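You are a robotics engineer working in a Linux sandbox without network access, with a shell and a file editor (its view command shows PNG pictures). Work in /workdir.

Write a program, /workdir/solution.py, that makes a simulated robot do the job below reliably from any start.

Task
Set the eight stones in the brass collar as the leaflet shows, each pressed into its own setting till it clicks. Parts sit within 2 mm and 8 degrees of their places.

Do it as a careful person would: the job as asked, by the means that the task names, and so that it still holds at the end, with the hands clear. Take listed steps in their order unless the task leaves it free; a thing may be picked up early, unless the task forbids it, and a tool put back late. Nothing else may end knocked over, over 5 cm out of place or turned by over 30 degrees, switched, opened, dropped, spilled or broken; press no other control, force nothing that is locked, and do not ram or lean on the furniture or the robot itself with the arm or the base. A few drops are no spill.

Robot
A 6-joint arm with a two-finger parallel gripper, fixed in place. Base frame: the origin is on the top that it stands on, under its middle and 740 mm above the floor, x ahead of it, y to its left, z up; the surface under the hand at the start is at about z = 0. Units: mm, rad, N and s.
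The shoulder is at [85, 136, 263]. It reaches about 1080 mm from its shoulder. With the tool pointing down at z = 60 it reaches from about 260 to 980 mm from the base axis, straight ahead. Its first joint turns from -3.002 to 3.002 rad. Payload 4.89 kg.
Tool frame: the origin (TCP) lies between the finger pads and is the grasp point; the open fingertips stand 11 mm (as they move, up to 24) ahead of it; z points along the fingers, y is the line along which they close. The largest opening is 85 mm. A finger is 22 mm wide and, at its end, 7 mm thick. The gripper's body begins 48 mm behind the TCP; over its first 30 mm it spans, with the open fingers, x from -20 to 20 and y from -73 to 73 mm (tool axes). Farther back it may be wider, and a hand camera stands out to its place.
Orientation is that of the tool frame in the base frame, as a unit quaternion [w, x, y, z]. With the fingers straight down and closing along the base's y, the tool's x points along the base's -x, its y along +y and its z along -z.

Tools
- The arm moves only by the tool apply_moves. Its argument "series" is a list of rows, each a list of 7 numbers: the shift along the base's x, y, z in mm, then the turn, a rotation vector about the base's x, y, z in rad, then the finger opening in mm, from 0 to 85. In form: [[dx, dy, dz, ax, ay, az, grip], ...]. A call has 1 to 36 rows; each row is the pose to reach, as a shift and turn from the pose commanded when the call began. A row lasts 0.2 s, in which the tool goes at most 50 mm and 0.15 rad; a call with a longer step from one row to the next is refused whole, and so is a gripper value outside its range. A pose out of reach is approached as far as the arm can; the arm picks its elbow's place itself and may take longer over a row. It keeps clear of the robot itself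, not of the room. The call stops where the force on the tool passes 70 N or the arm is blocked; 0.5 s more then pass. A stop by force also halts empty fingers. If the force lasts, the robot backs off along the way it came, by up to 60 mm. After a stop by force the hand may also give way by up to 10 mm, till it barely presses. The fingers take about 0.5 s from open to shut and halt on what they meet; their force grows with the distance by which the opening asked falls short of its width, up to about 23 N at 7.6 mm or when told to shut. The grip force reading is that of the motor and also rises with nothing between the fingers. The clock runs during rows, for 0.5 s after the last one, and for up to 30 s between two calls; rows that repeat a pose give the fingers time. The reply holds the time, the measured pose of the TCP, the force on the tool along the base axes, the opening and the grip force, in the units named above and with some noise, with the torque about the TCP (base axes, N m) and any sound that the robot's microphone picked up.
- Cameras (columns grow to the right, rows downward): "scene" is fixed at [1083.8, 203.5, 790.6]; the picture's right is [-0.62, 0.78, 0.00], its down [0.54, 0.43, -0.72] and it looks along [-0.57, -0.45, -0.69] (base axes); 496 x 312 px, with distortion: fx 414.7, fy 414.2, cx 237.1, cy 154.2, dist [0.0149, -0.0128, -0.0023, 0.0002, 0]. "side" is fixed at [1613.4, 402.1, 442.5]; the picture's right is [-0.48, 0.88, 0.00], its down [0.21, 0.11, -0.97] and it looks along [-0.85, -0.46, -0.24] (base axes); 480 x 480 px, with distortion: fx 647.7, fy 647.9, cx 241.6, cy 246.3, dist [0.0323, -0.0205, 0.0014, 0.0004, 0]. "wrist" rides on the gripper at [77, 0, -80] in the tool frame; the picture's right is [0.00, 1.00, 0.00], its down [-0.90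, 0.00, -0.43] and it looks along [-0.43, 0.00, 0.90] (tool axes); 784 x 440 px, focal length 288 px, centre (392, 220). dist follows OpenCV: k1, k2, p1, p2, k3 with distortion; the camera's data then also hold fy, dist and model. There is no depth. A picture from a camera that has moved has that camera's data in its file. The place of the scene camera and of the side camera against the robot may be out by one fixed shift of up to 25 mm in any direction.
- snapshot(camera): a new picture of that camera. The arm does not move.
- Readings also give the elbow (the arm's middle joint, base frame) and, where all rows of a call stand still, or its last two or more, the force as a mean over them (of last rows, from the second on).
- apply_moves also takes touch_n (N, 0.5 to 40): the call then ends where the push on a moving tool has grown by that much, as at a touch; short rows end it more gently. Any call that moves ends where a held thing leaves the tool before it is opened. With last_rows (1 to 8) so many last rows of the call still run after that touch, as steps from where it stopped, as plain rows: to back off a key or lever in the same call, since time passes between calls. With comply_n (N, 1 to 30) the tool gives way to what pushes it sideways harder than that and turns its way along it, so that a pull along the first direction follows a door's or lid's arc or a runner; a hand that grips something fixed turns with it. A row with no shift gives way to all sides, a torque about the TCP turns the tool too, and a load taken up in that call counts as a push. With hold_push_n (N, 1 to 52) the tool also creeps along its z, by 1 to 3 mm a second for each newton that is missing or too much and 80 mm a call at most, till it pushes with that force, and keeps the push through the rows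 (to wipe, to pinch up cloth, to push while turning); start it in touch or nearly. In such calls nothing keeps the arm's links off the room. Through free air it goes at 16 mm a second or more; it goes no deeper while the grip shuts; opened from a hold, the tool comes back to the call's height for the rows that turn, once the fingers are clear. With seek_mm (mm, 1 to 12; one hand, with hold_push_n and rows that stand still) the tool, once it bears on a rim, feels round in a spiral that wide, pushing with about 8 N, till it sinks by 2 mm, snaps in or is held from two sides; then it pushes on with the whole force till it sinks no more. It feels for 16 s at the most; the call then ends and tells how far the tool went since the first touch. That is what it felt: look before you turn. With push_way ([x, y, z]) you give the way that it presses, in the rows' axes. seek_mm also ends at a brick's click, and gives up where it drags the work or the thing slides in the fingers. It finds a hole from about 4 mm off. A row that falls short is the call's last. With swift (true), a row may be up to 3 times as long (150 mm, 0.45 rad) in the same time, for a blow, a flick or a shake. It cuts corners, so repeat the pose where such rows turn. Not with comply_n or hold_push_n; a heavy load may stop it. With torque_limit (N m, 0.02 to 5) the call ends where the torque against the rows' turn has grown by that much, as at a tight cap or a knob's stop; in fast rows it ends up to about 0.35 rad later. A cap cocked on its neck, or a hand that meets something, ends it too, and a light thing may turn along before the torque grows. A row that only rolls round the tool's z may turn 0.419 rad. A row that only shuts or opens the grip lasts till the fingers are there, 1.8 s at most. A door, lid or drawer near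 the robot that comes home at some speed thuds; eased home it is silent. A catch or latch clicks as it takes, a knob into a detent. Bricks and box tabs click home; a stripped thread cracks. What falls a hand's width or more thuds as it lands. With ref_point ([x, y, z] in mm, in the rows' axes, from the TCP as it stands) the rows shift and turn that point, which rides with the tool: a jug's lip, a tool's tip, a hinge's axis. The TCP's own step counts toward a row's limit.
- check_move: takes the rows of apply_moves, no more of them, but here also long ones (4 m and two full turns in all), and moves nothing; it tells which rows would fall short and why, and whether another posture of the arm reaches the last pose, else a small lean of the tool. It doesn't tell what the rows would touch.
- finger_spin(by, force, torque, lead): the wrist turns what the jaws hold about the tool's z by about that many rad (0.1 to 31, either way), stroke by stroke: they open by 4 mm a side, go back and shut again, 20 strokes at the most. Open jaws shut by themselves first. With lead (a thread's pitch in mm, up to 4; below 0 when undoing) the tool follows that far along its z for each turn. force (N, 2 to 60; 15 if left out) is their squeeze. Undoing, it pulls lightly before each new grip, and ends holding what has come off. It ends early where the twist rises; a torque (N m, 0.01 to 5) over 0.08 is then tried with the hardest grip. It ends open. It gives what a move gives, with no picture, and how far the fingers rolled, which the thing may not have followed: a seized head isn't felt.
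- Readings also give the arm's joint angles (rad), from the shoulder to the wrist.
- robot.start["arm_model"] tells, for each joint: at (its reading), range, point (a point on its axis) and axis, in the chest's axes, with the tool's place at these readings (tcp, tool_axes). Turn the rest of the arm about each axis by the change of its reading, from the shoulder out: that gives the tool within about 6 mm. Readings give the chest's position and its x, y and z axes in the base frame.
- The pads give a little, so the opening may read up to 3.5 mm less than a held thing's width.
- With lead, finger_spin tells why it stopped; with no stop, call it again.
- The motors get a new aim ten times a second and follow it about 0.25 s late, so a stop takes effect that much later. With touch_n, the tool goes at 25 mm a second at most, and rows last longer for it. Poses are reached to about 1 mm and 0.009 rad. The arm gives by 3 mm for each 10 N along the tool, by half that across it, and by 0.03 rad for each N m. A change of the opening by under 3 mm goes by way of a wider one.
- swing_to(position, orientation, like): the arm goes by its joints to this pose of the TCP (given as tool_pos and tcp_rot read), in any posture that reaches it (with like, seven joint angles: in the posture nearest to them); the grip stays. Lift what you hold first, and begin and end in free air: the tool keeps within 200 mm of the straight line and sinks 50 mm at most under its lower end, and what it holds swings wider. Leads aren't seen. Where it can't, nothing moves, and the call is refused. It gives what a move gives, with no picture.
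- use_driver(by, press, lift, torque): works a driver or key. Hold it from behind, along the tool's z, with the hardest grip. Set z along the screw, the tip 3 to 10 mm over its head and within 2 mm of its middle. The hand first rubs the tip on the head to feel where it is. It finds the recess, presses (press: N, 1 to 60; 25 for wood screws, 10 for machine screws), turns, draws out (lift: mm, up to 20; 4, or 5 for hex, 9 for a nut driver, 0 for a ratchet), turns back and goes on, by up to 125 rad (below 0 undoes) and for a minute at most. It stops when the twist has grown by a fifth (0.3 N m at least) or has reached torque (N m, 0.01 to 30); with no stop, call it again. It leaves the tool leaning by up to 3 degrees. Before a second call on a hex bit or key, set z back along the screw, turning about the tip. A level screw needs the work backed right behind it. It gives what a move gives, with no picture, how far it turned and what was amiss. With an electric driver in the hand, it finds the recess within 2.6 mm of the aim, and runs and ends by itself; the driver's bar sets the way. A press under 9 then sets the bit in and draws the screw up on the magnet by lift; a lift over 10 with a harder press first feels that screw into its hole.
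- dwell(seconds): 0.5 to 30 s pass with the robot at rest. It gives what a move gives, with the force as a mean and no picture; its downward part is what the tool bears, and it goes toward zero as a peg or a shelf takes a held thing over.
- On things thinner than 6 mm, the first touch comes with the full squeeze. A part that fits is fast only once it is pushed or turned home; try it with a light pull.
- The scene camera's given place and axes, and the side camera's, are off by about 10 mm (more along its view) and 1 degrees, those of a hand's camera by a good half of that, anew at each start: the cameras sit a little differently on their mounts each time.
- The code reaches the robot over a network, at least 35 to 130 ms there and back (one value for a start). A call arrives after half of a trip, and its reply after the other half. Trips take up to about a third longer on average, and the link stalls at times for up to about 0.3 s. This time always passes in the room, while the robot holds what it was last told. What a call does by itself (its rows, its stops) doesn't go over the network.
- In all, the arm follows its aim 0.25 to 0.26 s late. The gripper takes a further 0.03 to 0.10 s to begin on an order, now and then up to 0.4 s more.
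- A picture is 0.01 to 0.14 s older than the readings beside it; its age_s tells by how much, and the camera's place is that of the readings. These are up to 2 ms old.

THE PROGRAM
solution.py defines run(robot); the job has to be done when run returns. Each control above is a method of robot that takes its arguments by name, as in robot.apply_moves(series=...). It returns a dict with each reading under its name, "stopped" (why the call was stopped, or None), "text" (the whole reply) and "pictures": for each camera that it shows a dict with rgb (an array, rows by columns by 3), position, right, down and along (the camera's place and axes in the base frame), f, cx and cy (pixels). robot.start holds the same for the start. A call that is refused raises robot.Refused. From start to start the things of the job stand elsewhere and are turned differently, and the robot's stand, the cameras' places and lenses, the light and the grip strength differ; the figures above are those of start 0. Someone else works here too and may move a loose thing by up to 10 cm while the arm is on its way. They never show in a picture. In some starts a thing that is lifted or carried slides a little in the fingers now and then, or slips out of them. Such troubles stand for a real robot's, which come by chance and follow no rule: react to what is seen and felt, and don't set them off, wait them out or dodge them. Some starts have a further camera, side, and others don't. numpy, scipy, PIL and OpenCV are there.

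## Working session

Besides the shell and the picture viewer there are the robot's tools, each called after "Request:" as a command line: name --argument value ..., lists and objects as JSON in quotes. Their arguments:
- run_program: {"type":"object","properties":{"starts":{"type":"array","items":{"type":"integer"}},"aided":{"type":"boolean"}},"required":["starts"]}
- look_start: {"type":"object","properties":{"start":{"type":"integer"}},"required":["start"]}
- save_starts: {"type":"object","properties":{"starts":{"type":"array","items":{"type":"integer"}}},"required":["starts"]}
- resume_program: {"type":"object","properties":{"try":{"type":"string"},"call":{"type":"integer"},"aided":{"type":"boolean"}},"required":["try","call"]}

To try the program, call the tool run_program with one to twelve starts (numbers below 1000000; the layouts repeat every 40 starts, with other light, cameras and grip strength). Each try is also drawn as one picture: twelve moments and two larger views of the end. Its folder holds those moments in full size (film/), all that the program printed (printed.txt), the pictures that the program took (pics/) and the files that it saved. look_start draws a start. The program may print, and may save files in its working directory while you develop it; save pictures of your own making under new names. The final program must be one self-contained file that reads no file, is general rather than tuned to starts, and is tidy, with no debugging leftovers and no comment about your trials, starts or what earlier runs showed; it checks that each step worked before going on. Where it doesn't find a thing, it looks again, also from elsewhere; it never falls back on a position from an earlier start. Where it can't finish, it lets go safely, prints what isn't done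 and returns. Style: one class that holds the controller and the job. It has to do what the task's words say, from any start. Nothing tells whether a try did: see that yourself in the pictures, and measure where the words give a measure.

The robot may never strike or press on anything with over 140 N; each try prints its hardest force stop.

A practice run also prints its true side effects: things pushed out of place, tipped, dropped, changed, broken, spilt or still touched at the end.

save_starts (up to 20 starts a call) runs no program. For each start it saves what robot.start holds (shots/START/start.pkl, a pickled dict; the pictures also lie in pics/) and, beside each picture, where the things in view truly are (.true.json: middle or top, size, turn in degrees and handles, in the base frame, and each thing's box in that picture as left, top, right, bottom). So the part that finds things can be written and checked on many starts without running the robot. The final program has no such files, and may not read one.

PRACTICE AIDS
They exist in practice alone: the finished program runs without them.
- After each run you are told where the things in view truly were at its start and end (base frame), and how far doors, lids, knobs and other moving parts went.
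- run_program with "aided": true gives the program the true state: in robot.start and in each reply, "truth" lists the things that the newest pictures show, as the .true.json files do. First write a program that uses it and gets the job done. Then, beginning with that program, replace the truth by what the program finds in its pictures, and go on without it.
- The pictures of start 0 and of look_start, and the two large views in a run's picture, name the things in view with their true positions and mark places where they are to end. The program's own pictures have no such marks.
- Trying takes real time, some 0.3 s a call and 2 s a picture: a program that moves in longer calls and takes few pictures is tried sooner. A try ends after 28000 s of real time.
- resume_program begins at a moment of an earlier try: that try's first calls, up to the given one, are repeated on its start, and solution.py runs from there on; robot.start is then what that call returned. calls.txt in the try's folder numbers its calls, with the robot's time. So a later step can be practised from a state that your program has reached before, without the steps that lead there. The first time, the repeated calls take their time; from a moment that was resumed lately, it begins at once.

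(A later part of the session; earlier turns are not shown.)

```bash
cd /workdir; cat src/b_vision.py
```

```text
# ---------------------------------------------------------------------------------- pictures

# Tints as (log red / green, log blue / green).
TINTS = {
    "turquoise": [(-0.75, -0.03)], "amber": [(0.46, -0.72), (0.56, -1.15)], "coral": [(0.9, -0.13)],
    "lapis": [(-0.15, 0.55)], "jade": [(-0.42, -0.5)],
    "other": [(0.15, -0.38), (0.26, -0.5), (0.15, -0.68), (0.26, -1.0), (0.33, -1.35), (0.38, -0.28), (0, 0),
              (-0.25, 0.12)],
}


def make_view(picture, mount=None, opening=None):
    """A pinhole view. With a mount, the error of the hand camera's given pose, it is a view from the hand."""
    rgb = np.ascontiguousarray(picture["rgb"])
    lens = np.array([[picture["f"], 0, picture["cx"]], [0, picture.get("fy", picture["f"]), picture["cy"]], [0, 0, 1]])
    if np.any(picture.get("dist", 0)):
        rgb = cv2.undistort(rgb, lens, np.array(picture["dist"], float))
    axes = np.array([picture["right"], picture["down"], picture["along"]], float).T
    given = frame(picture["position"], Rotation.from_matrix(axes).as_rotvec())
    rgb = rgb.astype(np.float32)
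    logs = np.log(cv2.GaussianBlur(rgb, (0, 0), 0.7) + 8)
    view = SimpleNamespace(rgb=rgb, lens=lens, given=given, camera=given, tool=None, cues=None,
                           tint=logs[..., ::2] - logs[..., 1:2], light=np.log(rgb[..., 0] + rgb[..., 1] + 30),
                           hand=np.zeros(rgb.shape[:2], bool))
    if mount is not None:
        view.tool, view.camera = given @ inv(CAMERA), given @ mount
        view.hand = cover(view, [apply(view.tool, part) for part in finger_hulls(opening)], 2)
    return view


def project(view, points, camera=None):
    seen = apply(inv(view.camera if camera is None else camera), points)
    return seen[..., :2] / np.maximum(seen[..., 2:], 1) * np.diag(view.lens)[:2] + view.lens[:2, 2]


def onto_plane(view, pixel, z):
    ray = view.camera[:3, :3] @ inv(view.lens) @ np.r_[pixel, 1]
    return view.camera[:3, 3] + ray * (z - view.camera[2, 3]) / min(ray[2], -1e-3)


def cover(view, solids, grow=0):
    """The pixels that these convex solids hide."""
    mask = np.zeros(view.rgb.shape[:2], np.uint8)
    for solid in solids:
        pixels = np.rint(project(view, solid).clip(-2e4, 2e4)).astype(np.int32)
        cv2.fillConvexPoly(mask, cv2.convexHull(pixels), 1)
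    return cv2.dilate(mask, disc(grow)) > 0


def sample(image, pixels, kind=cv2.INTER_LINEAR):
    pixels = pixels.astype(np.float32)
    return cv2.remap(image, pixels[..., 0], pixels[..., 1], kind, borderMode=cv2.BORDER_REPLICATE)


def in_sight(hidden, pixels):
    index = np.rint(pixels).astype(int)
    inner = index.clip(3, np.array(hidden.shape[::-1]) - 4)
    return (index == inner).all(-1) & ~hidden[inner[..., 1], inner[..., 0]]


def colour_cue(view, kind):
    """Above zero where a pixel's tint is nearer to that of this kind than to any other."""
    if view.cues is None:
        red, blue = cv2.split(view.tint)
        far = {name: np.min([np.hypot(red - r, blue - b) for r, b in tints], 0) for name, tints in TINTS.items()}
        view.cues = {name: np.min([far[other] for other in far if other != name], 0) - far[name] for name in STONES}
    return view.cues[kind]


def find_edges(view, pixels, normals, cue, reach):
    """Along each normal, where the cue falls most steeply, refined on the picture itself, and how steeply."""
    offsets = np.arange(-reach - 2, reach + 2.1, 0.25)
    lines = pixels[:, None] + normals[:, None] * offsets[:, None]

    def peak(score):
        best = score[:, 1:-1].argmax(1) + 1
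        a, b, c = (score[np.arange(len(best)), best + k] for k in (-1, 0, 1))
        return offsets[best] + 0.25 * np.clip(0.5 * (a - c) / np.minimum(a - 2 * b + c, -1e-9), -1, 1), b

    fall = -4 * ndimage.gaussian_filter1d(sample(cue, lines, cv2.INTER_CUBIC), 3, axis=1, order=1)
    rough, strength = peak(fall * (np.abs(offsets) <= reach))
    linear = sample(view.rgb, lines, cv2.INTER_CUBIC).clip(0) ** 1.8
    change = norm(ndimage.gaussian_filter1d(linear, 2, axis=1, order=1), axis=2)
    near = offsets - rough[:, None]
    fine, _ = peak(change * np.exp(-near ** 2 / 8) * (np.abs(near) < 2))
    return pixels + normals * fine[:, None], strength * (np.abs(rough) < reach - 0.2)


def misfit(view, points, edges, normals, camera=None):
    return ((project(view, points, camera) - edges) * normals).sum(1)


def silhouette(view, solid):
    """Weights on the solid's corners that give points along its outline in a view, and outward normals."""
    pixels = project(view, solid)
    ring = cv2.convexHull(pixels.astype(np.float32), returnPoints=False)[:, 0]
    ring = np.r_[ring, ring[0]]
    sides = np.diff(pixels[ring], axis=0)
    length = np.r_[0, np.cumsum(norm(sides, axis=1))]
    side, part = np.divmod(np.interp(np.linspace(0, length[-1], 90, endpoint=False), length, range(len(ring))), 1)
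    side, corners = side.astype(int), np.eye(len(solid))
    weights = corners[ring[side]] * (1 - part[:, None]) + corners[ring[side + 1]] * part[:, None]
    return weights, unit(sides[side])[:, ::-1] * (1, -1)


def fit_stone(kind, views, pose, sigma, reaches=(5, 2.5, 2), axes=np.eye(4)):
    """Fits a stone to its outlines; sigma bounds its shift and turn along the given axes.

    Returns its pose and, for the worst view, the share of its visible outline that lies on an edge.
    """
    solid = STONES[kind].solid
    pivot = axes.copy()
    pivot[:3, 3] = apply(pose, (0, 0, STONE_HEIGHT / 2))
    local = inv(pivot) @ pose

    def placed(x):
        return pivot @ frame(x[:3], x[3:]) @ local

    def residuals(x):
        return [misfit(view, apply(placed(x), points), edges, normals) for view, points, edges, normals in found]

    x = np.zeros(6)
    for reach in reaches:
        found, visible = [], []
        for view in views:
            weights, normals = silhouette(view, apply(placed(x), solid))
            points = weights @ solid
            pixels = project(view, apply(placed(x), points))
            edges, strength = find_edges(view, pixels, normals, colour_cue(view, kind), reach)
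            free = in_sight(view.hand, pixels)
            use = free & (strength > 0.03)
            found.append((view, points[use], edges[use], normals[use]))
            visible.append(max(free.sum(), 25))
        x = robust_fit(lambda x: np.concatenate(residuals(x)), x, sigma)
    return placed(x), min((np.abs(r) < 0.7).sum() / count for r, count in zip(residuals(x), visible))


def collar_edges(view, collar, reach, hidden):
    """Points of the collar's outline, where they are seen, and the outline's normals there."""
    pixels = project(view, apply(collar, OUTLINE))
    along = project(view, apply(collar, OUTLINE + 0.1 * OUTLINE_NORMALS[:, ::-1] * (-1, 1))) - pixels
    normals = unit(along)[:, ::-1] * (-1, 1)
    edges, strength = find_edges(view, pixels, normals, view.light, reach)
    use = in_sight(hidden, pixels) & (strength > 0.08)
    return OUTLINE[use], edges[use], normals[use]


def match_board(view, centre, span, yaws, step):
    """The likeliest pose of the board within a square of the table, and its score from 0 to 1."""
    def detail(image):
        return cv2.GaussianBlur(image, (0, 0), 0.8) - cv2.GaussianBlur(image, (0, 0), 30 / step)

    spots = grid(span + 150, step) + centre
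    pixels = project(view, apply(frame((0, 0, SEAT_Z)), spots))
    seen = in_sight(view.hand, pixels)
    top = sample(np.dstack([view.light, -2.5 * view.tint[..., 1]]), pixels)
    top[~seen] = np.median(top[seen], axis=0) if seen.any() else 0
    top = detail(top)
    square = grid(150, step)
    half = len(square) // 2
    usable = cv2.blur(seen.astype(np.float32), (half, half))[half:, half:] > 0.6
    best = 0.0, np.eye(4)
    for yaw in yaws:
        template = np.ascontiguousarray(look_up(BOARD, BOARD_STEP, apply(spun(-yaw), square))[..., 1:])
        score = cv2.matchTemplate(top, detail(template), cv2.TM_CCOEFF_NORMED)
        score *= usable[:len(score), :len(score)]
        row, column = np.unravel_index(score.argmax(), score.shape)
        if score[row, column] > best[0]:
            best = score[row, column], level(*(spots[row, column] - square[0, 0]), 0, yaw)
    return best


def leaflet_card(half=LEAFLET_HALF):
    """Corners of the leaflet's card; its frame lies in the middle of its foot and it faces +y."""
    return np.array([(x, -z * np.tan(LEAFLET_LEAN), z) for x in (-half, half) for z in (0, LEAFLET_HEIGHT)])


def match_leaflet(views, board):
    """The pose at which the card's foot and sides best part white paper from wood, and that contrast."""
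    slope = np.array([0, -np.tan(LEAFLET_LEAN), 1])
    foot = np.outer(np.linspace(-195, 195, 20), (1, 0, 0))
    sides = np.array([(x, 0, 0) + z * slope for x in (-LEAFLET_HALF, LEAFLET_HALF) for z in (12, 25, 40, 60, 80)])
    inward = np.sign(sides[:, :1]) * (-8, 0, 0)
    pairs = np.array([np.vstack([foot + 9 * slope, sides + inward]), np.vstack([foot + (0, 8, 0), sides - inward])])
    papers = [cv2.GaussianBlur(np.exp(-(norm(view.tint - (0.04, -0.1), axis=2) / 0.2) ** 2)
                               * (view.light > np.percentile(view.light, 60) - 0.45), (0, 0), 1) for view in views]
    shifts = np.array(list(product(np.arange(-200, 201, 8.0), np.arange(-330, -109, 4.0), [0])))
    best = 0.0, None
    for yaw in np.radians(np.arange(-24, 25, 1.5)):
        points = apply(board, apply(spun(yaw), pairs)[:, None] + shifts[:, None])
        total, count = 0, 0
        for view, paper in zip(views, papers):
            pixels = project(view, points)
            seen = in_sight(view.hand, pixels).all(0)
            total = total + seen * (sample(paper, pixels[0]) - sample(paper, pixels[1]))
            count = count + seen
        score = (total / np.maximum(count, 1)).mean(1)
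        if score.max() > best[0]:
            best = score.max(), board @ level(*shifts[score.argmax()], yaw)
    return best


def colour_patches(view, kind, hidden):
    """Patches that have the tint and about the size of such a stone, as (place, mask, trust)."""
    cue = colour_cue(view, kind)
    mask = cv2.morphologyEx(((cue > 0) & ~hidden).astype(np.uint8), cv2.MORPH_OPEN, np.ones((2, 2), np.uint8))
    mask = cv2.morphologyEx(mask, cv2.MORPH_CLOSE, disc(2))
    count, labels, stats, centres = cv2.connectedComponentsWithStats(mask)
    patches = []
    for k in np.flatnonzero(stats[1:count, cv2.CC_STAT_AREA] >= 12) + 1:
        place = onto_plane(view, centres[k], STONE_HEIGHT / 2 + 1)
        outline = project(view, STONES[kind].solid + place - (0, 0, STONE_HEIGHT / 2))
        size = stats[k, cv2.CC_STAT_AREA] / max(cv2.contourArea(cv2.convexHull(outline.astype(np.float32))), 1)
        if 0.25 < size < 3:
            patch = labels == k
            patches.append((place, patch, cue[patch].mean() * min(size, 1 / size)))
    return patches
```

```bash
cd /workdir; cat src/c_job.py
```

```text
# ---------------------------------------------------------------------------------- the job

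GRIP_HEIGHT = 3.7     # fingertips over a held stone's underside: they just clear the bezel when it is home
CARRY_Z = 35.0        # lowest point of the hand and its load on the way
MARGIN = 8.0          # kept between the arm and the furniture
MAP_SPAN, MAP_STEP = 60, 0.5


class CollarSetter:
    """Drives the arm and does the job. A step that fails raises RuntimeError and is tried again."""

    def __init__(self, robot):
        self.robot = robot
        self.bias = np.zeros(3)     # from the tool's readings to the places given with the pictures
        self.mount = np.eye(4)      # error of the hand camera's given pose
        self.clicks = 0             # stones heard to snap in, less those heard to pop out
        self.board = self.collar = self.leaflet = self.held = None
        self.leaflet_half = LEAFLET_HALF
        self.spots = []             # where loose stones were seen
        self.bad_grasps = []
        self.settings = [SimpleNamespace(kind=kind, place=place, done=False)
                         for kind, stone in STONES.items() for place in stone.places]
        self.read(robot.start)
        self.aim, self.grip = self.tool.copy(), min(self.opening, 85.0)

    # ------------------------------------------------------------------------------ moving

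    def read(self, reply):
        w, x, y, z = reply["tcp_rot"]
        self.tool = frame(reply["tool_pos"] + self.bias, Rotation.from_quat([x, y, z, w]).as_rotvec())
        self.opening = reply["opening"]
        self.force = np.array(reply.get("mean force", reply["force"]))
        heard = str(reply.get("heard", ""))
        self.clicks += heard.count("snap") - heard.count("pop")

    def rows(self, poses):
        rows, last = [], np.zeros(3)
        for pose in poses:
            turn = turn_between(self.aim, pose)
            last = min(turn, turn - 2 * np.pi * unit(turn), key=lambda other: norm(other - last))
            rows.append([float(v) for v in (*(pose[:3, 3] - self.aim[:3, 3]), *last, self.grip)])
        return rows

    def follow(self, poses, **options):
        """Goes through the poses. Returns whether a touch that was asked for ended the move."""
        for first in range(0, len(poses), 21):
            part = poses[first:first + 21]
            reply = self.robot.apply_moves(series=self.rows(part), **options)
            self.read(reply)
            stop = reply["stopped"] or ""
            if "as much as was asked" in stop:
                way = unit(part[-1][:3, 3] - self.aim[:3, 3])
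                self.aim = frame(way * (way @ (self.tool - self.aim)[:3, 3])) @ self.aim
                return True
            if stop or "out of reach" in reply["text"]:
                self.aim = self.tool.copy()
                raise RuntimeError(stop.split(";")[0] or "the arm fell short of its aim")
            self.aim = part[-1]
        return False

    def move(self, goal, pace=40.0, **options):
        return self.follow(path_between(self.aim, goal, pace=pace), **options)

        self.grip = float(min(opening, 85))
        self.follow([self.aim] * 3)

    def steer(self, goal, drop=0.0, gain=0.6):
        """One small step: down by drop, and sideways by a part of what the readings lack to the goal."""
        error = (goal - self.tool)[:2, 3]
        self.follow([frame((*(error * gain * (norm(error) > 0.3)), -drop)) @ self.aim])

    def settle(self, goal, within, tries=4):
        """Corrects the aim until the tool reads as being at the goal."""
        for _ in range(tries):
            error = (goal - self.tool)[:3, 3]
            if (np.abs(error) < within).all():
                return
            self.follow([frame(0.7 * error) @ self.aim])

    def clearance(self, tool):
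        """Least distance from the arm and the hand to what stands about; far below zero out of reach."""
        arm = posture(tool)
        if arm is None:
            return -1e3
        spheres = np.vstack([np.c_[apply(tool, HAND_SPHERES[:, :3]), HAND_SPHERES[:, 3]], arm[1]])
        centres = spheres[:, :3]
        distances = [centres[:, 2] - 10, box_distance(centres, *STAND)]
        if self.board is not None:
            points = apply(inv(self.board), centres)
            x, y, z = apply(inv(self.leaflet), centres).T
            distances += [box_distance(points, (-BOARD_HALF[0], -BOARD_HALF[1], 0), (*BOARD_HALF, WALL_Z)),
                          np.maximum(points[:, 1] - PEGBOARD_Y, z - PEGBOARD_Z),
                          np.maximum(points[:, 1] - PACKS_Y, z - PACKS_Z),
                          np.max([np.abs(x) - self.leaflet_half, z - LEAFLET_HEIGHT,
                                  y * np.cos(LEAFLET_LEAN) + z * np.sin(LEAFLET_LEAN)], 0)]
        return (np.min(distances, 0) - spheres[:, 3]).min()

    def lowest(self, tool):
        points = finger_hulls(self.grip)[0] * (1, 0, 1)
        if self.held:
            points = np.vstack([points, apply(self.held.pose, STONES[self.held.kind].solid)])
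        return apply(tool, points)[:, 2].min()

    def route(self, goal, then=None):
        """The legs up, across and down to the goal that are clear and in reach, or None."""
        if min(self.clearance(pose) for pose in (goal, goal if then is None else then)) < MARGIN:
            return None
        pace = 30.0 if self.held else 45.0
        need = min(MARGIN, self.clearance(self.aim) - 1)
        asked = 0
        for rise, arc in product((1, 15, 60, 140, 280), (False, True)):
            start, end = (raised(pose, max(0, CARRY_Z + rise - self.lowest(pose))) for pose in (self.aim, goal))
            across = path_between(start, end, arc, pace)
            legs = [leg for leg, needed in ((path_between(self.aim, start, pace=pace), start[2, 3] > self.aim[2, 3]),
                                            (across, True), (path_between(end, goal, pace=pace), end[2, 3] > goal[2, 3]))
                    if needed]
            poses = sum(legs, [])
            if min(map(self.lowest, across)) < CARRY_Z or any(self.clearance(pose) < need for pose in poses):
                continue
            if np.abs(np.diff([posture(pose)[0] for pose in poses + [goal]], axis=0)).max() > 1:
                continue
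            rows = self.rows(poses + ([] if then is None else [then]))
            if "fall short" not in self.robot.check_move(series=rows[::-1][::len(rows) // 36 + 1][::-1])["text"]:
                return legs
            asked += 1
            if asked == 3:
                break
        return None

    def travel(self, goal, then=None, grip=None):
        """Goes to the goal if there is a way there and on to the pose then; tells whether there is."""
        legs = self.route(goal, then)
        for leg in legs or []:
            if grip is not None and self.lowest(self.aim) >= CARRY_Z:
                self.grip = grip
            self.follow(leg)
        if legs and grip is not None and abs(self.opening - grip) > 1.5:
            self.set_grip(grip)
        return legs is not None

    # ------------------------------------------------------------------------------ looking

    def look(self):
        self.follow([self.aim])
        view = make_view(self.robot.snapshot(camera="wrist")["pictures"]["wrist"], self.mount, self.opening)
        drift = (view.tool - self.tool)[:3, 3]
        self.bias, self.aim, self.tool = self.bias + drift, frame(drift) @ self.aim, view.tool
        return view

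    def look_at(self, point, distance, yaw=None, lean=0.0, above=0.3):
        """Takes a picture with the point so far off and by an angle above the middle, or None."""
        yaw = yaw_of(self.aim @ TOOL_DOWN) if yaw is None else yaw
        options = product(np.arange(-5, 7) * np.pi / 6, (0, 0.25, -0.25, 0.5, -0.5), (1, 1.25))
        for turn, more, farther in sorted(options, key=lambda o: abs(o[0]) + 5 * abs(o[1]) + 6 * o[2]):
            tool = tool_pose((0, 0, 0), yaw + turn, lean + more)
            camera = tool @ CAMERA @ self.mount
            eye = point - camera[:3, :3] @ (0, -np.sin(above), np.cos(above)) * distance * farther
            tool[:3, 3] = eye - camera[:3, 3]
            if (self.lowest(tool) > CARRY_Z and box_distance(np.linspace(point, eye, 20), *STAND).min() > 10
                    and self.travel(tool, grip=85.0)):
                return self.look()
        return None

    def fixed_views(self):
        names = [name for name in ("scene", "side") if name in self.robot.start["pictures"]]
        return [make_view(self.robot.snapshot(camera=name)["pictures"][name]) for name in names]

    def assume_board(self, board):
        """Until the leaflet is measured, all the room behind the board counts as taken."""
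        self.board, self.collar = board, raised(board, SEAT_Z)
        self.leaflet, self.leaflet_half = board @ frame((0, -115, 0)), 380.0

    def find_board(self):
        """Finds the board roughly, from other places if need be, and returns a view of it from above."""
        yaws = np.radians(np.arange(0, 360, 6))
        views = [make_view(picture) for picture in self.robot.start["pictures"].values()]
        for bearing in (0.0, -0.7, 0.7, -1.4, 1.4, None):
            guesses = sorted((match_board(view, (0, 0), 800, yaws, 5) for view in views), key=lambda g: -g[0])
            for score, guess in guesses:
                if score < 0.42:
                    break
                self.assume_board(guess)
                view = self.look_at(apply(guess, (0, 40, SEAT_Z)), 330, yaw_of(guess) - np.pi / 2, 0.2, 0.25)
                score, board = match_board(view, guess[:2, 3], 100, yaws, 3) if view else (0, None)
                if score > 0.45:
                    self.assume_board(board)
                    return view
            self.board = None
            if bearing is not None:
                self.move(raised(self.aim, max(0, PEGBOARD_Z + 50 - self.aim[2, 3])))
                self.travel(tool_pose(apply(spun(bearing), (480, 0, PEGBOARD_Z + 50)), bearing, 0.3), grip=85.0)
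                views = [self.look()] + self.fixed_views()
        raise RuntimeError("the collar's board is not in sight")

    def calibrate(self, first):
        """Fits the hand camera's mount and the collar's pose to views from several sides."""
        views, found, x, guess = [], [], np.zeros(10), self.collar

        def collar(x):
            return guess @ level(*x[6:])

        def residual(x):
            return np.concatenate([misfit(view, apply(collar(x), points), edges, normals, view.given @ frame(x[:3], x[3:6]))
                                   for view, (points, edges, normals) in zip(views, found)])

        sigma = np.r_[[8] * 3, [0.012] * 3, 30, 30, 0.3, 0.2]
        plan = [(0, 170, 0.0), (1, 150, 0.0), (2, 170, 0.0), (3, 150, 0.0), (3, 260, 0.2), (1, 180, 0.35)]
        for step in [None] + plan:
            view = first if step is None else self.look_at(
                apply(self.collar, (0, 40, 0)), step[1], yaw_of(self.collar) + (step[0] - 1) * np.pi / 2, step[2], 0.15)
            if view is None:
                continue
            score, board = match_board(view, self.collar[:2, 3], 30, yaw_of(self.collar) + np.arange(-4, 5) * 0.025, 2)
            if score < 0.35:
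                continue
            seen = self.fit_collar(view, raised(board, SEAT_Z), (5, 5, 15, 0.05), (8, 5, 3))
            views.append(view)
            found.append(collar_edges(view, seen, 2, view.hand))
            x = robust_fit(residual, x, sigma, 10)
            self.mount, self.collar = frame(x[:3], x[3:6]), collar(x)
        for view in views:
            view.camera = view.given @ self.mount
        found[:] = [collar_edges(view, self.collar, 2, view.hand) for view in views]
        if len(views) < 4:
            raise RuntimeError("the collar was seen from too few sides")
        x = robust_fit(residual, x, sigma)
        if np.median(np.abs(residual(x))) > 0.5:
            raise RuntimeError("the views of the collar disagree")
        self.mount, self.collar = frame(x[:3], x[3:6]), collar(x)
        self.assume_board(raised(self.collar, -SEAT_Z))

    def seat(self, setting):
        return self.collar @ frame((*setting.place, 0))

    def set_solids(self):
        return [apply(self.seat(setting), STONES[setting.kind].solid) for setting in self.settings if setting.done]

    def fit_collar(self, view, collar, sigma, reaches, solids=()):
        hidden = view.hand | cover(view, [*self.set_solids(), *solids], 3)
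        x = np.zeros(4)
        for reach in reaches:
            points, edges, normals = collar_edges(view, collar @ level(*x), reach, hidden)
            x = robust_fit(lambda x: misfit(view, apply(collar @ level(*x), points), edges, normals), x, sigma)
        return collar @ level(*x)

    def track_collar(self, view, solids=()):
        """The collar lies loose on its board and shifts a little when it is touched."""
        self.collar = self.fit_collar(view, self.collar, (1.5, 1.5, 0.01, 0.015), (5, 3, 2), solids)

    def patches(self, view, kind):
        """Loose stones of a kind that a view seems to show."""
        hidden = view.hand | cover(view, [apply(self.leaflet, leaflet_card(self.leaflet_half)), *self.set_solids()], 3)
        found = []
        for place, mask, trust in colour_patches(view, kind, hidden):
            x, y, _ = apply(inv(self.board), place)
            if abs(x) < 650 and PACKS_Y < y < 450 and norm(place - view.camera[:3, 3]) < (700 if view.tool is not None else 2500):
                found.append(SimpleNamespace(kind=kind, place=place, mask=mask, trust=trust))
        return found

    def note_stones(self, view, kinds=STONES):
        for kind in kinds:
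            for patch in self.patches(view, kind):
                self.forget(kind, patch.place, 25)
                self.spots.append(SimpleNamespace(kind=kind, place=patch.place, trust=patch.trust))

    def forget(self, kind, place, radius):
        self.spots = [spot for spot in self.spots if spot.kind != kind or norm((spot.place - place)[:2]) > radius]

    def survey(self, places, distance):
        """Looks down on these places of the board's frame and returns the views."""
        yaw = yaw_of(self.board) - np.pi / 2
        places = sorted((apply(self.board, (x, y, 0)) for x, y in places), key=lambda p: norm(p - self.aim[:3, 3]))
        views = (self.look_at(place, distance, yaw, 0.3, 0.1) for place in places)
        return [view for view in views if view]

    def find_leaflet_and_stones(self):
        views = []
        for places in ([(-170, 20), (200, 20)], [(0, -40)], [(-120, -60), (120, -60)]):
            views += self.survey(places, 400)
            contrast, leaflet = match_leaflet(views, self.board)
            if contrast > 0.25:
                self.leaflet, self.leaflet_half = leaflet, LEAFLET_HALF + 5
                break
        for view in views:
            self.note_stones(view)

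    def first_fit(self, view, patch):
< truncated lines 289-369 >
...EN, disc(3)) > 0
            height = np.max([height, card, (seen & dark) * TRAY_RIM_Z, tinted * (np.maximum(height, 4) + STONE_HEIGHT)], 0)
        maps = {margin: cv2.dilate(height.astype(np.float32), disc(margin / MAP_STEP)) for margin in (0.5, 1.5, 3.0)}
        return SimpleNamespace(centre=centre[:2], maps=maps)

    @staticmethod
    def room(ground, points, dip=0.0):
        """The widest margin by which these points of the fingers clear the ground; 0 if they do not."""
        return max([margin for margin, heights in ground.maps.items()
                    if (points[:, 2] + dip > look_up(heights, MAP_STEP, points[:, :2] - ground.centre)).all()], default=0)

    def placings(self, kind, held, width, grounds):
        """Ways to bring a stone so held into a free setting, as (cost, setting, turn, opening), best first."""
        stone, ways = STONES[kind], []
        for (setting, ground), k in product(grounds, range(stone.symmetry)):
            turn = spun(2 * np.pi * k / stone.symmetry)
            tool = self.seat(setting) @ turn @ inv(held)
            if self.clearance(tool) < MARGIN or abs(posture(tool)[0][5]) > 2.9:
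                continue
            for gap in (5.0, 3.0, 1.8):
                margin = self.room(ground, apply(tool, finger_points(width, width + 2 * gap)), 1.5)
                if margin:
                    inward = unit(apply(self.collar, (0, 20, 0)) - self.seat(setting)[:3, 3]) @ tool[:3, 0]
                    ways.append((1 - inward + (5 - gap) + (3 - margin), setting, turn, width + 2 * gap))
                    break
        return sorted(ways, key=lambda way: way[0])

    def free_settings(self, kind):
        return [(setting, self.ground(self.seat(setting)[:3, 3])) for setting in self.settings
                if setting.kind == kind and not setting.done]

    def grasps(self, stone):
        """Ways to grip a stone, best first. One that is ready can go straight into a setting."""
        model, options = STONES[stone.kind], []
        ground, grounds = self.ground(stone.pose[:3, 3], stone), self.free_settings(stone.kind)
        for yaw in np.arange(24) * np.pi / 12:
            x, y, _ = apply(spun(-yaw), model.outline).T
            width = np.ptp(y)
            touch = x[y > y.max() - 0.05].mean(), x[y < y.min() + 0.05].mean()
            square = abs(np.sin((yaw + np.pi / 2 - model.grip) * max(model.symmetry, 2) / 2)) < 0.01

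            def relative(lean, along, height):
                return (spun(yaw) @ tool_pose((np.mean(touch), y.min() + width / 2, height), 0, lean)
                        @ frame((along + np.clip(25 * lean, -8.5, 8.5), 0, -tip_ahead(width))))

            ways = self.placings(stone.kind, inv(relative(0, 0, GRIP_HEIGHT)), width, grounds) if square else []
            for lean in (0, 0.15, -0.15, 0.3, -0.3, 0.45, -0.45, 0.6, -0.6, 0.72, -0.72):
                ready = bool(ways) and lean == 0 and tilt_of(stone.pose) < 0.07
                tool = stone.pose @ relative(lean, 0, GRIP_HEIGHT)
                if self.clearance(tool) < MARGIN - 5:
                    continue
                cost = ((ways[0][0] if ready else 12) + 6 * abs(lean) + 2 * (not square) + 10 * abs(np.diff(touch)[0]) / width
                        + 0.5 * norm(turn_between(self.aim, tool)))
                for along, higher in product((0, 3.5, -3.5, 7, -7) if lean == 0 else (0,), (0, 1.7)):
                    tool = stone.pose @ relative(lean, along, GRIP_HEIGHT + higher)
                    rooms = [(gap, self.room(ground, apply(tool, finger_points(width, width + 2 * gap)))) for gap in (4, 2.5, 1.5)]
                    tight = [(3 - margin) * 1.5 + (4 - gap) * 1.2 + 6 * (margin < 1) + 30 * (margin == 0) for gap, margin in rooms]
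                    tried = sum(gap_between(tool, bad) < 15 and norm(turn_between(tool, bad)) < 0.3 for bad in self.bad_grasps)
                    options.append(SimpleNamespace(tool=tool, width=width, ready=ready, square=square,
                                                   opening=width + 2 * rooms[np.argmin(tight)][0],
                                                   cost=cost + min(tight) + 0.5 * abs(along) + 4 * higher + 8 * tried))
                    if min(tight) == 0:
                        break
        return sorted(options, key=lambda option: option.cost)

    # ------------------------------------------------------------------------------ handling

    def approach(self, stone):
        """Brings the open fingers over a stone, measures it from there and returns the grasp."""
        for looks in range(4):
            for grasp in self.grasps(stone)[:40]:
                above = raised(grasp.tool, 24)
                near = gap_between(above, self.aim) < 8 and norm(turn_between(self.aim, above)) < 0.15
                if looks and near and self.clearance(grasp.tool) >= MARGIN:
                    return grasp
                if self.travel(above, grasp.tool, grasp.opening + 6):
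                    break
            else:
                raise RuntimeError(f"the {stone.kind} stone is out of reach")
            views = [stone.views[0], self.look()]
            pose, quality = fit_stone(stone.kind, views, stone.pose, (3, 3, 6, 0.15, 0.15, 0.2), (7, 4, 2))
            if quality < 0.45:
                self.note_stones(views[1], [stone.kind])
                raise RuntimeError(f"the {stone.kind} stone is no longer where it was")
            if tilt_of(pose) < 0.1:
                pose, _ = fit_stone(stone.kind, views, level(*pose[:3, 3], yaw_of(pose)), (3, 3, 3, 1e-3, 1e-3, 0.2), (2, 2))
            stone.pose, stone.views = pose, views
        raise RuntimeError(f"no steady way to grip the {stone.kind} stone")

    def pick(self, stone):
        grasp = self.approach(stone)
        self.grip = grasp.opening
        over = raised(grasp.tool, 13)
        self.move(over)
        self.settle(over, (0.6, 0.6, 1.5))
        self.move(raised(self.aim, grasp.tool[2, 3] - self.tool[2, 3] + 0.5), pace=4, touch_n=4)
        if self.tool[2, 3] > grasp.tool[2, 3] + 2.5:
            self.bad_grasps.append(grasp.tool)
            raise RuntimeError(f"the fingers met something beside the {stone.kind} stone")
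        self.settle(grasp.tool, (1.2, 1.2, 0.45))
        before = self.tool
        self.set_grip(0)
        narrowest = grasp.width if grasp.square else 2 * norm(STONES[stone.kind].outline, axis=1).min()
        if not narrowest - 3.5 < self.opening < grasp.width + 3 or self.tool[2, 3] > before[2, 3] + 1.5:
            self.bad_grasps.append(grasp.tool)
            self.set_grip(grasp.opening)
            raise RuntimeError(f"the grip on the {stone.kind} stone failed")
        pose = inv(grasp.tool) @ stone.pose
        pose[[0, 2], 3] = (inv(self.tool) @ stone.pose)[[0, 2], 3]
        self.held = SimpleNamespace(kind=stone.kind, pose=pose, width=grasp.width, ready=grasp.ready)
        self.forget(stone.kind, stone.pose[:3, 3], 15)
        self.move(raised(self.aim, 12), pace=6)

    def let_go(self, opening):
        """Opens the fingers and lifts them off the stone."""
        held, self.held = self.held, None
        self.spots.append(SimpleNamespace(kind=held.kind, place=apply(self.tool @ held.pose, (0, 0, 7)), trust=1))
        self.set_grip(opening)
        self.move(raised(self.aim, 16), pace=6)

    def put_aside(self):
        """Lays the held stone on the neck form, where it can be gripped afresh."""
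        held = self.held
        places = [apply(self.board, (x, -45, NECK_Z)) for x in (0, 32, -32)]
        place = max(places, key=lambda p: min([norm((spot.place - p)[:2]) for spot in self.spots] + [45]))
        tools = [level(*place, yaw) @ inv(held.pose) for yaw in np.arange(24) * np.pi / 12]
        for tool in sorted(tools, key=lambda tool: norm(turn_between(self.aim, tool))):
            if self.travel(raised(tool, 14), tool):
                self.move(raised(self.aim, -18), pace=3, touch_n=3)
                return self.let_go(max(self.opening, held.width) + 10)
        raise RuntimeError("there is no way to the neck form")

    def check_hold(self, view):
        """Measures the held stone again; tells whether it still sits in the fingers as it was gripped."""
        held = self.held
        pose, quality = fit_stone(held.kind, [view], view.tool @ held.pose, (2, 1, 0.01, 1e-3, 1e-3, 0.05), (6, 3, 2), view.tool)
        pose = inv(view.tool) @ pose
        moved = norm((pose - held.pose)[:3, 3])
        held.pose = pose
        return quality > 0.45 and moved < 1.5

    def insert(self):
        """Lowers the held stone into a setting and lets go. Returns the setting, or None if it still holds it."""
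        held = self.held
        for _, setting, turn, opening in self.placings(held.kind, held.pose, held.width, self.free_settings(held.kind)):
            home = self.seat(setting) @ turn @ inv(held.pose)
            if self.travel(raised(home, 9), home):
                break
        else:
            return None
        for _ in range(3):
            view = self.look()
            if not self.check_hold(view):
                return None
            self.track_collar(view, [apply(view.tool @ held.pose, STONES[held.kind].solid)])
            home = self.seat(setting) @ turn @ inv(held.pose)
            self.move(raised(home, 6.5))
            self.settle(raised(home, 6.5), (0.5, 0.5, 1.5), 2)
            clicks = self.clicks
            while self.clicks <= clicks and self.force[2] < 4.5 and self.aim[2, 3] > home[2, 3] - 4:
                self.steer(home, 1.0, 0.5 * (self.tool[2, 3] > home[2, 3] + 2))
            if self.clicks > clicks or self.tool[2, 3] < home[2, 3] + 2.2:
                self.let_go(opening)
                return setting
            self.move(raised(self.aim, home[2, 3] + 9 - self.aim[2, 3]), pace=4)
        return None

    def lies_in(self, setting, view):
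        """Whether a view shows a stone within this setting."""
        stone = STONES[setting.kind]
        pose, quality = fit_stone(setting.kind, [view], self.seat(setting), (2, 2, 0.5, 0.02, 0.02, 0.1))
        askew = stone.symmetry < 12 and norm(turn_between(self.collar, pose)) > 0.12
        return quality > 0.5 and gap_between(pose, self.seat(setting)) < 1.6 and not askew

    def check_setting(self, setting):
        view = self.look_at(apply(self.collar, (setting.place[0] * 0.6, setting.place[1] * 0.6 + 14, 0)), 180, above=0.2)
        if view is None:
            raise RuntimeError("there is no way to look at the collar")
        self.track_collar(view, [apply(self.seat(setting), STONES[setting.kind].solid)])
        return self.lies_in(setting, view)

    def press(self, setting):
        """Presses on a stone with the shut fingers; tells whether it clicked or is felt to be down."""
        top = apply(self.seat(setting), (0, 0, STONE_HEIGHT + tip_ahead(0)))
        yaw = yaw_of(self.aim @ TOOL_DOWN)
        for tool in (tool_pose(top, yaw + turn) for turn in (0, 0.8, -0.8, 1.6, -1.6, np.pi)):
            if self.travel(raised(tool, 8), tool, 0.0):
                break
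        else:
            raise RuntimeError(f"there is no way to press on the {setting.kind} stone")
        self.move(raised(tool, 4))
        clicks = self.clicks
        while self.clicks <= clicks and self.force[2] < 9 and self.aim[2, 3] > tool[2, 3] - 6:
            self.steer(tool, 1.0, 0.5 * (self.force[2] < 1.5))
        down = abs(self.tool[2, 3] - tool[2, 3]) < 0.8
        self.move(raised(self.aim, 14), pace=5)
        return self.clicks > clicks or down

    def press_all(self, first):
        """Presses the set stones, the nearest first, until each has been heard to click and none to pop."""
        done = sorted((s for s in self.settings if s.done), key=lambda s: norm(np.subtract(s.place, first.place)))
        for setting in done * 2:
            if self.clicks >= sum(s.done for s in done):
                break
            if setting.done and not (self.press(setting) and self.check_setting(setting)):
                setting.done = False
                self.spots.append(SimpleNamespace(kind=setting.kind, place=self.seat(setting)[:3, 3], trust=1))
        self.clicks = sum(s.done for s in done)

    def recover(self):
        """After a step has failed: no stone in the fingers, and the fingers off whatever they touch."""
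        if self.held and self.opening < 8:
            self.spots.append(SimpleNamespace(kind=self.held.kind, place=self.tool[:3, 3] * (1, 1, 0), trust=1))
            self.held = None
        self.move(raised(self.aim, max(0, CARRY_Z + 2 - self.lowest(self.aim))), pace=10)
        if self.held:
            self.put_aside()

    def set_stone(self, kind):
        """One try at bringing a stone of this kind a step nearer to being set."""
        stone = self.locate(kind)
        setting = next((s for s in self.settings if s.kind == kind and not s.done
                        and gap_between(stone.pose, self.seat(s)) < 3 and self.lies_in(s, stone.views[0])), None)
        if setting is None:
            self.forget(kind, stone.pose[:3, 3], 15)
            self.spots.append(SimpleNamespace(kind=kind, place=apply(stone.pose, (0, 0, 7)), trust=1))
            self.pick(stone)
            setting = self.insert() if self.held.ready else None
            if setting is None:
                return self.put_aside()
            if not self.check_setting(setting):
                raise RuntimeError(f"the {kind} stone does not lie in its setting")
        setting.done = True
        self.forget(kind, self.seat(setting)[:3, 3], 15)
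        self.press_all(setting)

    def missing(self):
        return [setting.kind for setting in self.settings if not setting.done]

    def attempt(self, step, *arguments):
        """Runs a step; if it fails, says so and gets the hand free. Tells whether it worked."""
        try:
            step(*arguments)
            return True
        except (RuntimeError, self.robot.Refused) as trouble:
            print(f"Trouble: {trouble}")
        for _ in range(3):
            try:
                self.recover()
                break
            except (RuntimeError, self.robot.Refused) as trouble:
                print(f"Trouble while getting the hand free: {trouble}")
        return False

    def prepare(self):
        self.calibrate(self.find_board())
        self.find_leaflet_and_stones()

    def withdraw(self):
        self.move(raised(self.aim, max(0, 130 - self.aim[2, 3])))

    def run(self):
        if any(self.attempt(self.prepare) for _ in range(3)):
            tries = dict.fromkeys(STONES, 0)
            while left := [kind for kind in self.missing() if tries[kind] < 12 * len(STONES[kind].places)]:
                tries[left[0]] += 1
                self.attempt(self.set_stone, left[0])
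        self.attempt(self.withdraw)
        print(f"Not set: {', '.join(self.missing())}" if self.missing() else "All eight stones are set.")


def run(robot):
    CollarSetter(robot).run()
```

```bash
cd /workdir; cat src/d_debug.py; ls runs/012_start0 | head; ls runs
```

```text
# ---- development only
import time, pickle, functools, traceback
np.set_printoptions(suppress=True, linewidth=220, precision=2)
LOG = []
def P(T): return f"[{T[0,3]:.1f} {T[1,3]:.1f} {T[2,3]:.1f} yaw {np.degrees(yaw_of(T)):.1f} tilt {np.degrees(tilt_of(T)):.1f}]"
_fit = fit_stone
def fit_stone(kind, views, pose, sigma, *a, **k):
    r = _fit(kind, views, pose, sigma, *a, **k)
    if sigma[0] != 4: print(f"      fit {kind} n={len(views)} {P(pose)} -> {P(r[0])} q {r[1]:.2f}")
    return r
class Dbg(CollarSetter):
    t = 0; verbose = False; n = 0
    def read(self, reply):
        super().read(reply); self.t = reply['t']
        if reply.get('heard') or reply['stopped']: print(f"   t={self.t} heard {reply.get('heard')} stop {(reply['stopped'] or '')[:70]} z {self.tool[2,3]:.1f} F {self.force} op {self.opening}")
    def look(self):
        v = super().look(); self.n += 1
        LOG.append(dict(t=self.t, rgb=v.rgb.astype(np.uint8), given=v.given, lens=v.lens, opening=self.opening, mount=self.mount, collar=self.collar, board=self.board, leaflet=self.leaflet, caller=traceback.extract_stack()[-2].name + '/' + traceback.extract_stack()[-3].name,
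                        held=self.held and (self.held.kind, self.held.pose.copy()), done=[s.done for s in self.settings]))
        print(f"    look #{self.n-1} t={self.t} {LOG[-1]['caller']} tool {self.tool[:3,3]}")
        return v
    def steer(self, goal, *a):
        super().steer(goal, *a); print(f"        steer off {(self.tool-goal)[:3,3]} aim {(self.aim-goal)[:3,3]} F {self.force}")
    def calibrate(self, v):
        super().calibrate(v); print('mount', self.mount[:3,3], turn_between(np.eye(4), self.mount)*1000, 'collar', P(self.collar))
    def find_leaflet_and_stones(self):
        super().find_leaflet_and_stones(); print('leaflet', P(self.leaflet), self.leaflet_half, P(inv(self.board)@self.leaflet), [(s.kind, s.place[:2].round().tolist(), round(float(s.trust),2)) for s in self.spots])
    def first_fit(self, v, p):
        r = super().first_fit(v, p); print(f"      first {p.kind} {P(r[0])} q {r[1]:.2f} trust {p.trust:.2f}"); return r
    def track_collar(self, v, *a):
        old = self.collar; super().track_collar(v, *a); print(f"      collar {P(self.collar)} moved", [ (apply(self.collar,p)-apply(old,p))[:2].round(1).tolist() for p in ((0,70),(70,-5),(-70,-5))])
    def grasps(self, stone):
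        t0 = time.time(); r = super().grasps(stone)
        if r: g = r[0]; print(f"      grasps {len(r)} best cost {g.cost:.1f} ready {g.ready} open {g.opening-g.width:.1f} lean {np.degrees(np.pi-tilt_of(g.tool)):.0f} {time.time()-t0:.1f}s")
        return r
    def ground(self, centre, stone=None):
        g = super().ground(centre, stone)
        if stone: LOG[-1]['ground'] = (g.centre, g.maps[0.5].astype(np.float16), stone.kind, stone.pose)
        return g
    def pick(self, stone):
        super().pick(stone); print(f"   t={self.t} held {self.held.pose[:3,3]} op {self.opening} width {self.held.width:.1f} ready {self.held.ready}")
    def press(self, s):
        r = super().press(s); print(f"   t={self.t} PRESS {s.kind} -> {r}"); return r
    def put_aside(self):
        print(f"   t={self.t} ASIDE"); super().put_aside()
    def set_stone(self, kind):
        print(f"== t={self.t} {kind} clicks {self.clicks}"); super().set_stone(kind)
def run(robot):
    d = Dbg(robot)
    try: d.run()
    finally:
        print('END t', d.t, 'clicks', d.clicks, 'looks', d.n)
        pickle.dump(LOG, open('log.pkl', 'wb'))
calls.txt
film
film.png
log.pkl
pics
printed.txt
solution.py
002_start1
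004_start0
005_start0
006_start10
007_start10
008_start0
009_start0
010_start0
011_start0
012_start0
```

```bash
cd /workdir; sed -n 286,372p src/c_job.py
```

```text
            self.note_stones(view)

    def first_fit(self, view, patch):
        """The pose of a stone that is seen once, lying flat or nearly."""
        stone = STONES[patch.kind]
        rows, columns = np.nonzero(patch.mask)
        floor = self.heights(patch.place)
        place = onto_plane(view, (columns.mean(), rows.mean()), floor + STONE_HEIGHT / 2) - (0, 0, STONE_HEIGHT / 2)
        fits = [fit_stone(patch.kind, [view], level(*place, yaw), (4, 4, 4, 0.02, 0.02, 0.5), (7, 4, 2))
                for yaw in np.arange(0, 2 * np.pi / stone.symmetry - 0.01, np.pi / 6)]
        return max(fits, key=lambda fit: fit[1])

    def inspect(self, kind, place):
        """Looks closely where a stone was seen, and follows it if it has been moved. None if there is none."""
        for _ in range(4):
            self.forget(kind, place, 30)
            view = self.look_at(place, 165)
            if view is None:
                return None
            patches = [patch for patch in self.patches(view, kind) if norm(patch.place - place) < 150]
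            for patch in sorted(patches, key=lambda patch: norm(patch.place - place)):
                if norm(patch.place - place) > 22:
                    place = patch.place
                    break
                pose, quality = self.first_fit(view, patch)
                if quality > 0.45:
                    return SimpleNamespace(kind=kind, pose=pose, views=[view])
            else:
                return None
        return None

    def locate(self, kind):
        """Finds a loose stone of this kind: where one was seen, else by looking over the whole table."""
        rough = [(-170, 20), (200, 20)]
        close = list(product((-330, -110, 110, 330), (-110, 150)))
        searches = (list, lambda: self.survey(rough, 400), self.fixed_views, lambda: self.survey(close, 260))
        for search in searches:
            for view in search():
                self.note_stones(view, [kind])
            for _ in range(6):
                spots = [spot for spot in self.spots if spot.kind == kind]
                if not spots:
                    break
                best = max(spots, key=lambda spot: min(spot.trust, 0.12) - 1e-5 * norm(spot.place - self.aim[:3, 3]))
                stone = self.inspect(kind, best.place)
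                if stone:
                    return stone
        raise RuntimeError(f"no loose {kind} stone is in sight")

    # ------------------------------------------------------------------------------ planning

    def heights(self, points):
        """Height of the board, the collar and the stones in it at these places."""
        points = apply(inv(self.collar), points[..., :2])
        height = look_up(BOARD, BOARD_STEP, points)[..., 0] if points.ndim > 1 else look_up(BOARD, BOARD_STEP, points)[0]
        for setting in self.settings:
            if setting.done:
                outline = STONES[setting.kind].outline
                sides = unit(np.roll(outline, -1, 0) - outline)[:, ::-1] * (1, -1)
                inside = ((points[..., :2] - setting.place) @ sides.T <= (outline * sides).sum(1) + 0.5).all(-1)
                height = np.where(inside, SEAT_Z + STONE_HEIGHT, height)
        return height

    def ground(self, centre, stone=None):
        """Height maps round a place, each grown by a margin; round a loose stone they hold what its views show."""
        spots = grid(MAP_SPAN, MAP_STEP) + centre[:2]
        height = self.heights(spots).astype(np.float32)
        if stone:
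            x, y, _ = np.moveaxis(apply(inv(self.leaflet), spots), 2, 0)
            card = (np.abs(x) < self.leaflet_half) * (4 - y) / np.tan(LEAFLET_LEAN)
            board = apply(self.board, [(x, y, z) for x, y, z in product((-105, 105), (-124, 124), (0, WALL_Z))])
            floor = max(stone.pose[2, 3], 0)
            seen, dark, tinted = False, True, True
            for view in stone.views:
                pixels = project(view, apply(frame((0, 0, floor + GRIP_HEIGHT)), spots))
                own = cover(view, [apply(stone.pose, STONES[stone.kind].solid)], 4)
                visible = in_sight(view.hand | own, pixels)
                light = sample(cv2.erode(view.light, disc(1)), pixels)
                usual = np.percentile(light[visible], 80) if visible.any() else 0
                dark &= ~in_sight(view.hand | own | cover(view, [board], 2), pixels) | (light < usual - 0.7)
                tinted &= ~visible | (sample(np.max([colour_cue(view, kind) for kind in STONES], 0), pixels) > 0.03)
                seen |= in_sight(view.hand | own | cover(view, [board], 2), pixels)
            tinted &= seen | (height > 0) & visible
            tinted = cv2.morphologyEx(tinted.astype(np.uint8), cv2.MORPH_OPEN, disc(3)) > 0
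            height = np.max([height, card, (seen & dark) * TRAY_RIM_Z, tinted * (np.maximum(height, 4) + STONE_HEIGHT)], 0)
        maps = {margin: cv2.dilate(height.astype(np.float32), disc(margin / MAP_STEP)) for margin in (0.5, 1.5, 3.0)}
        return SimpleNamespace(centre=centre[:2], maps=maps)
```

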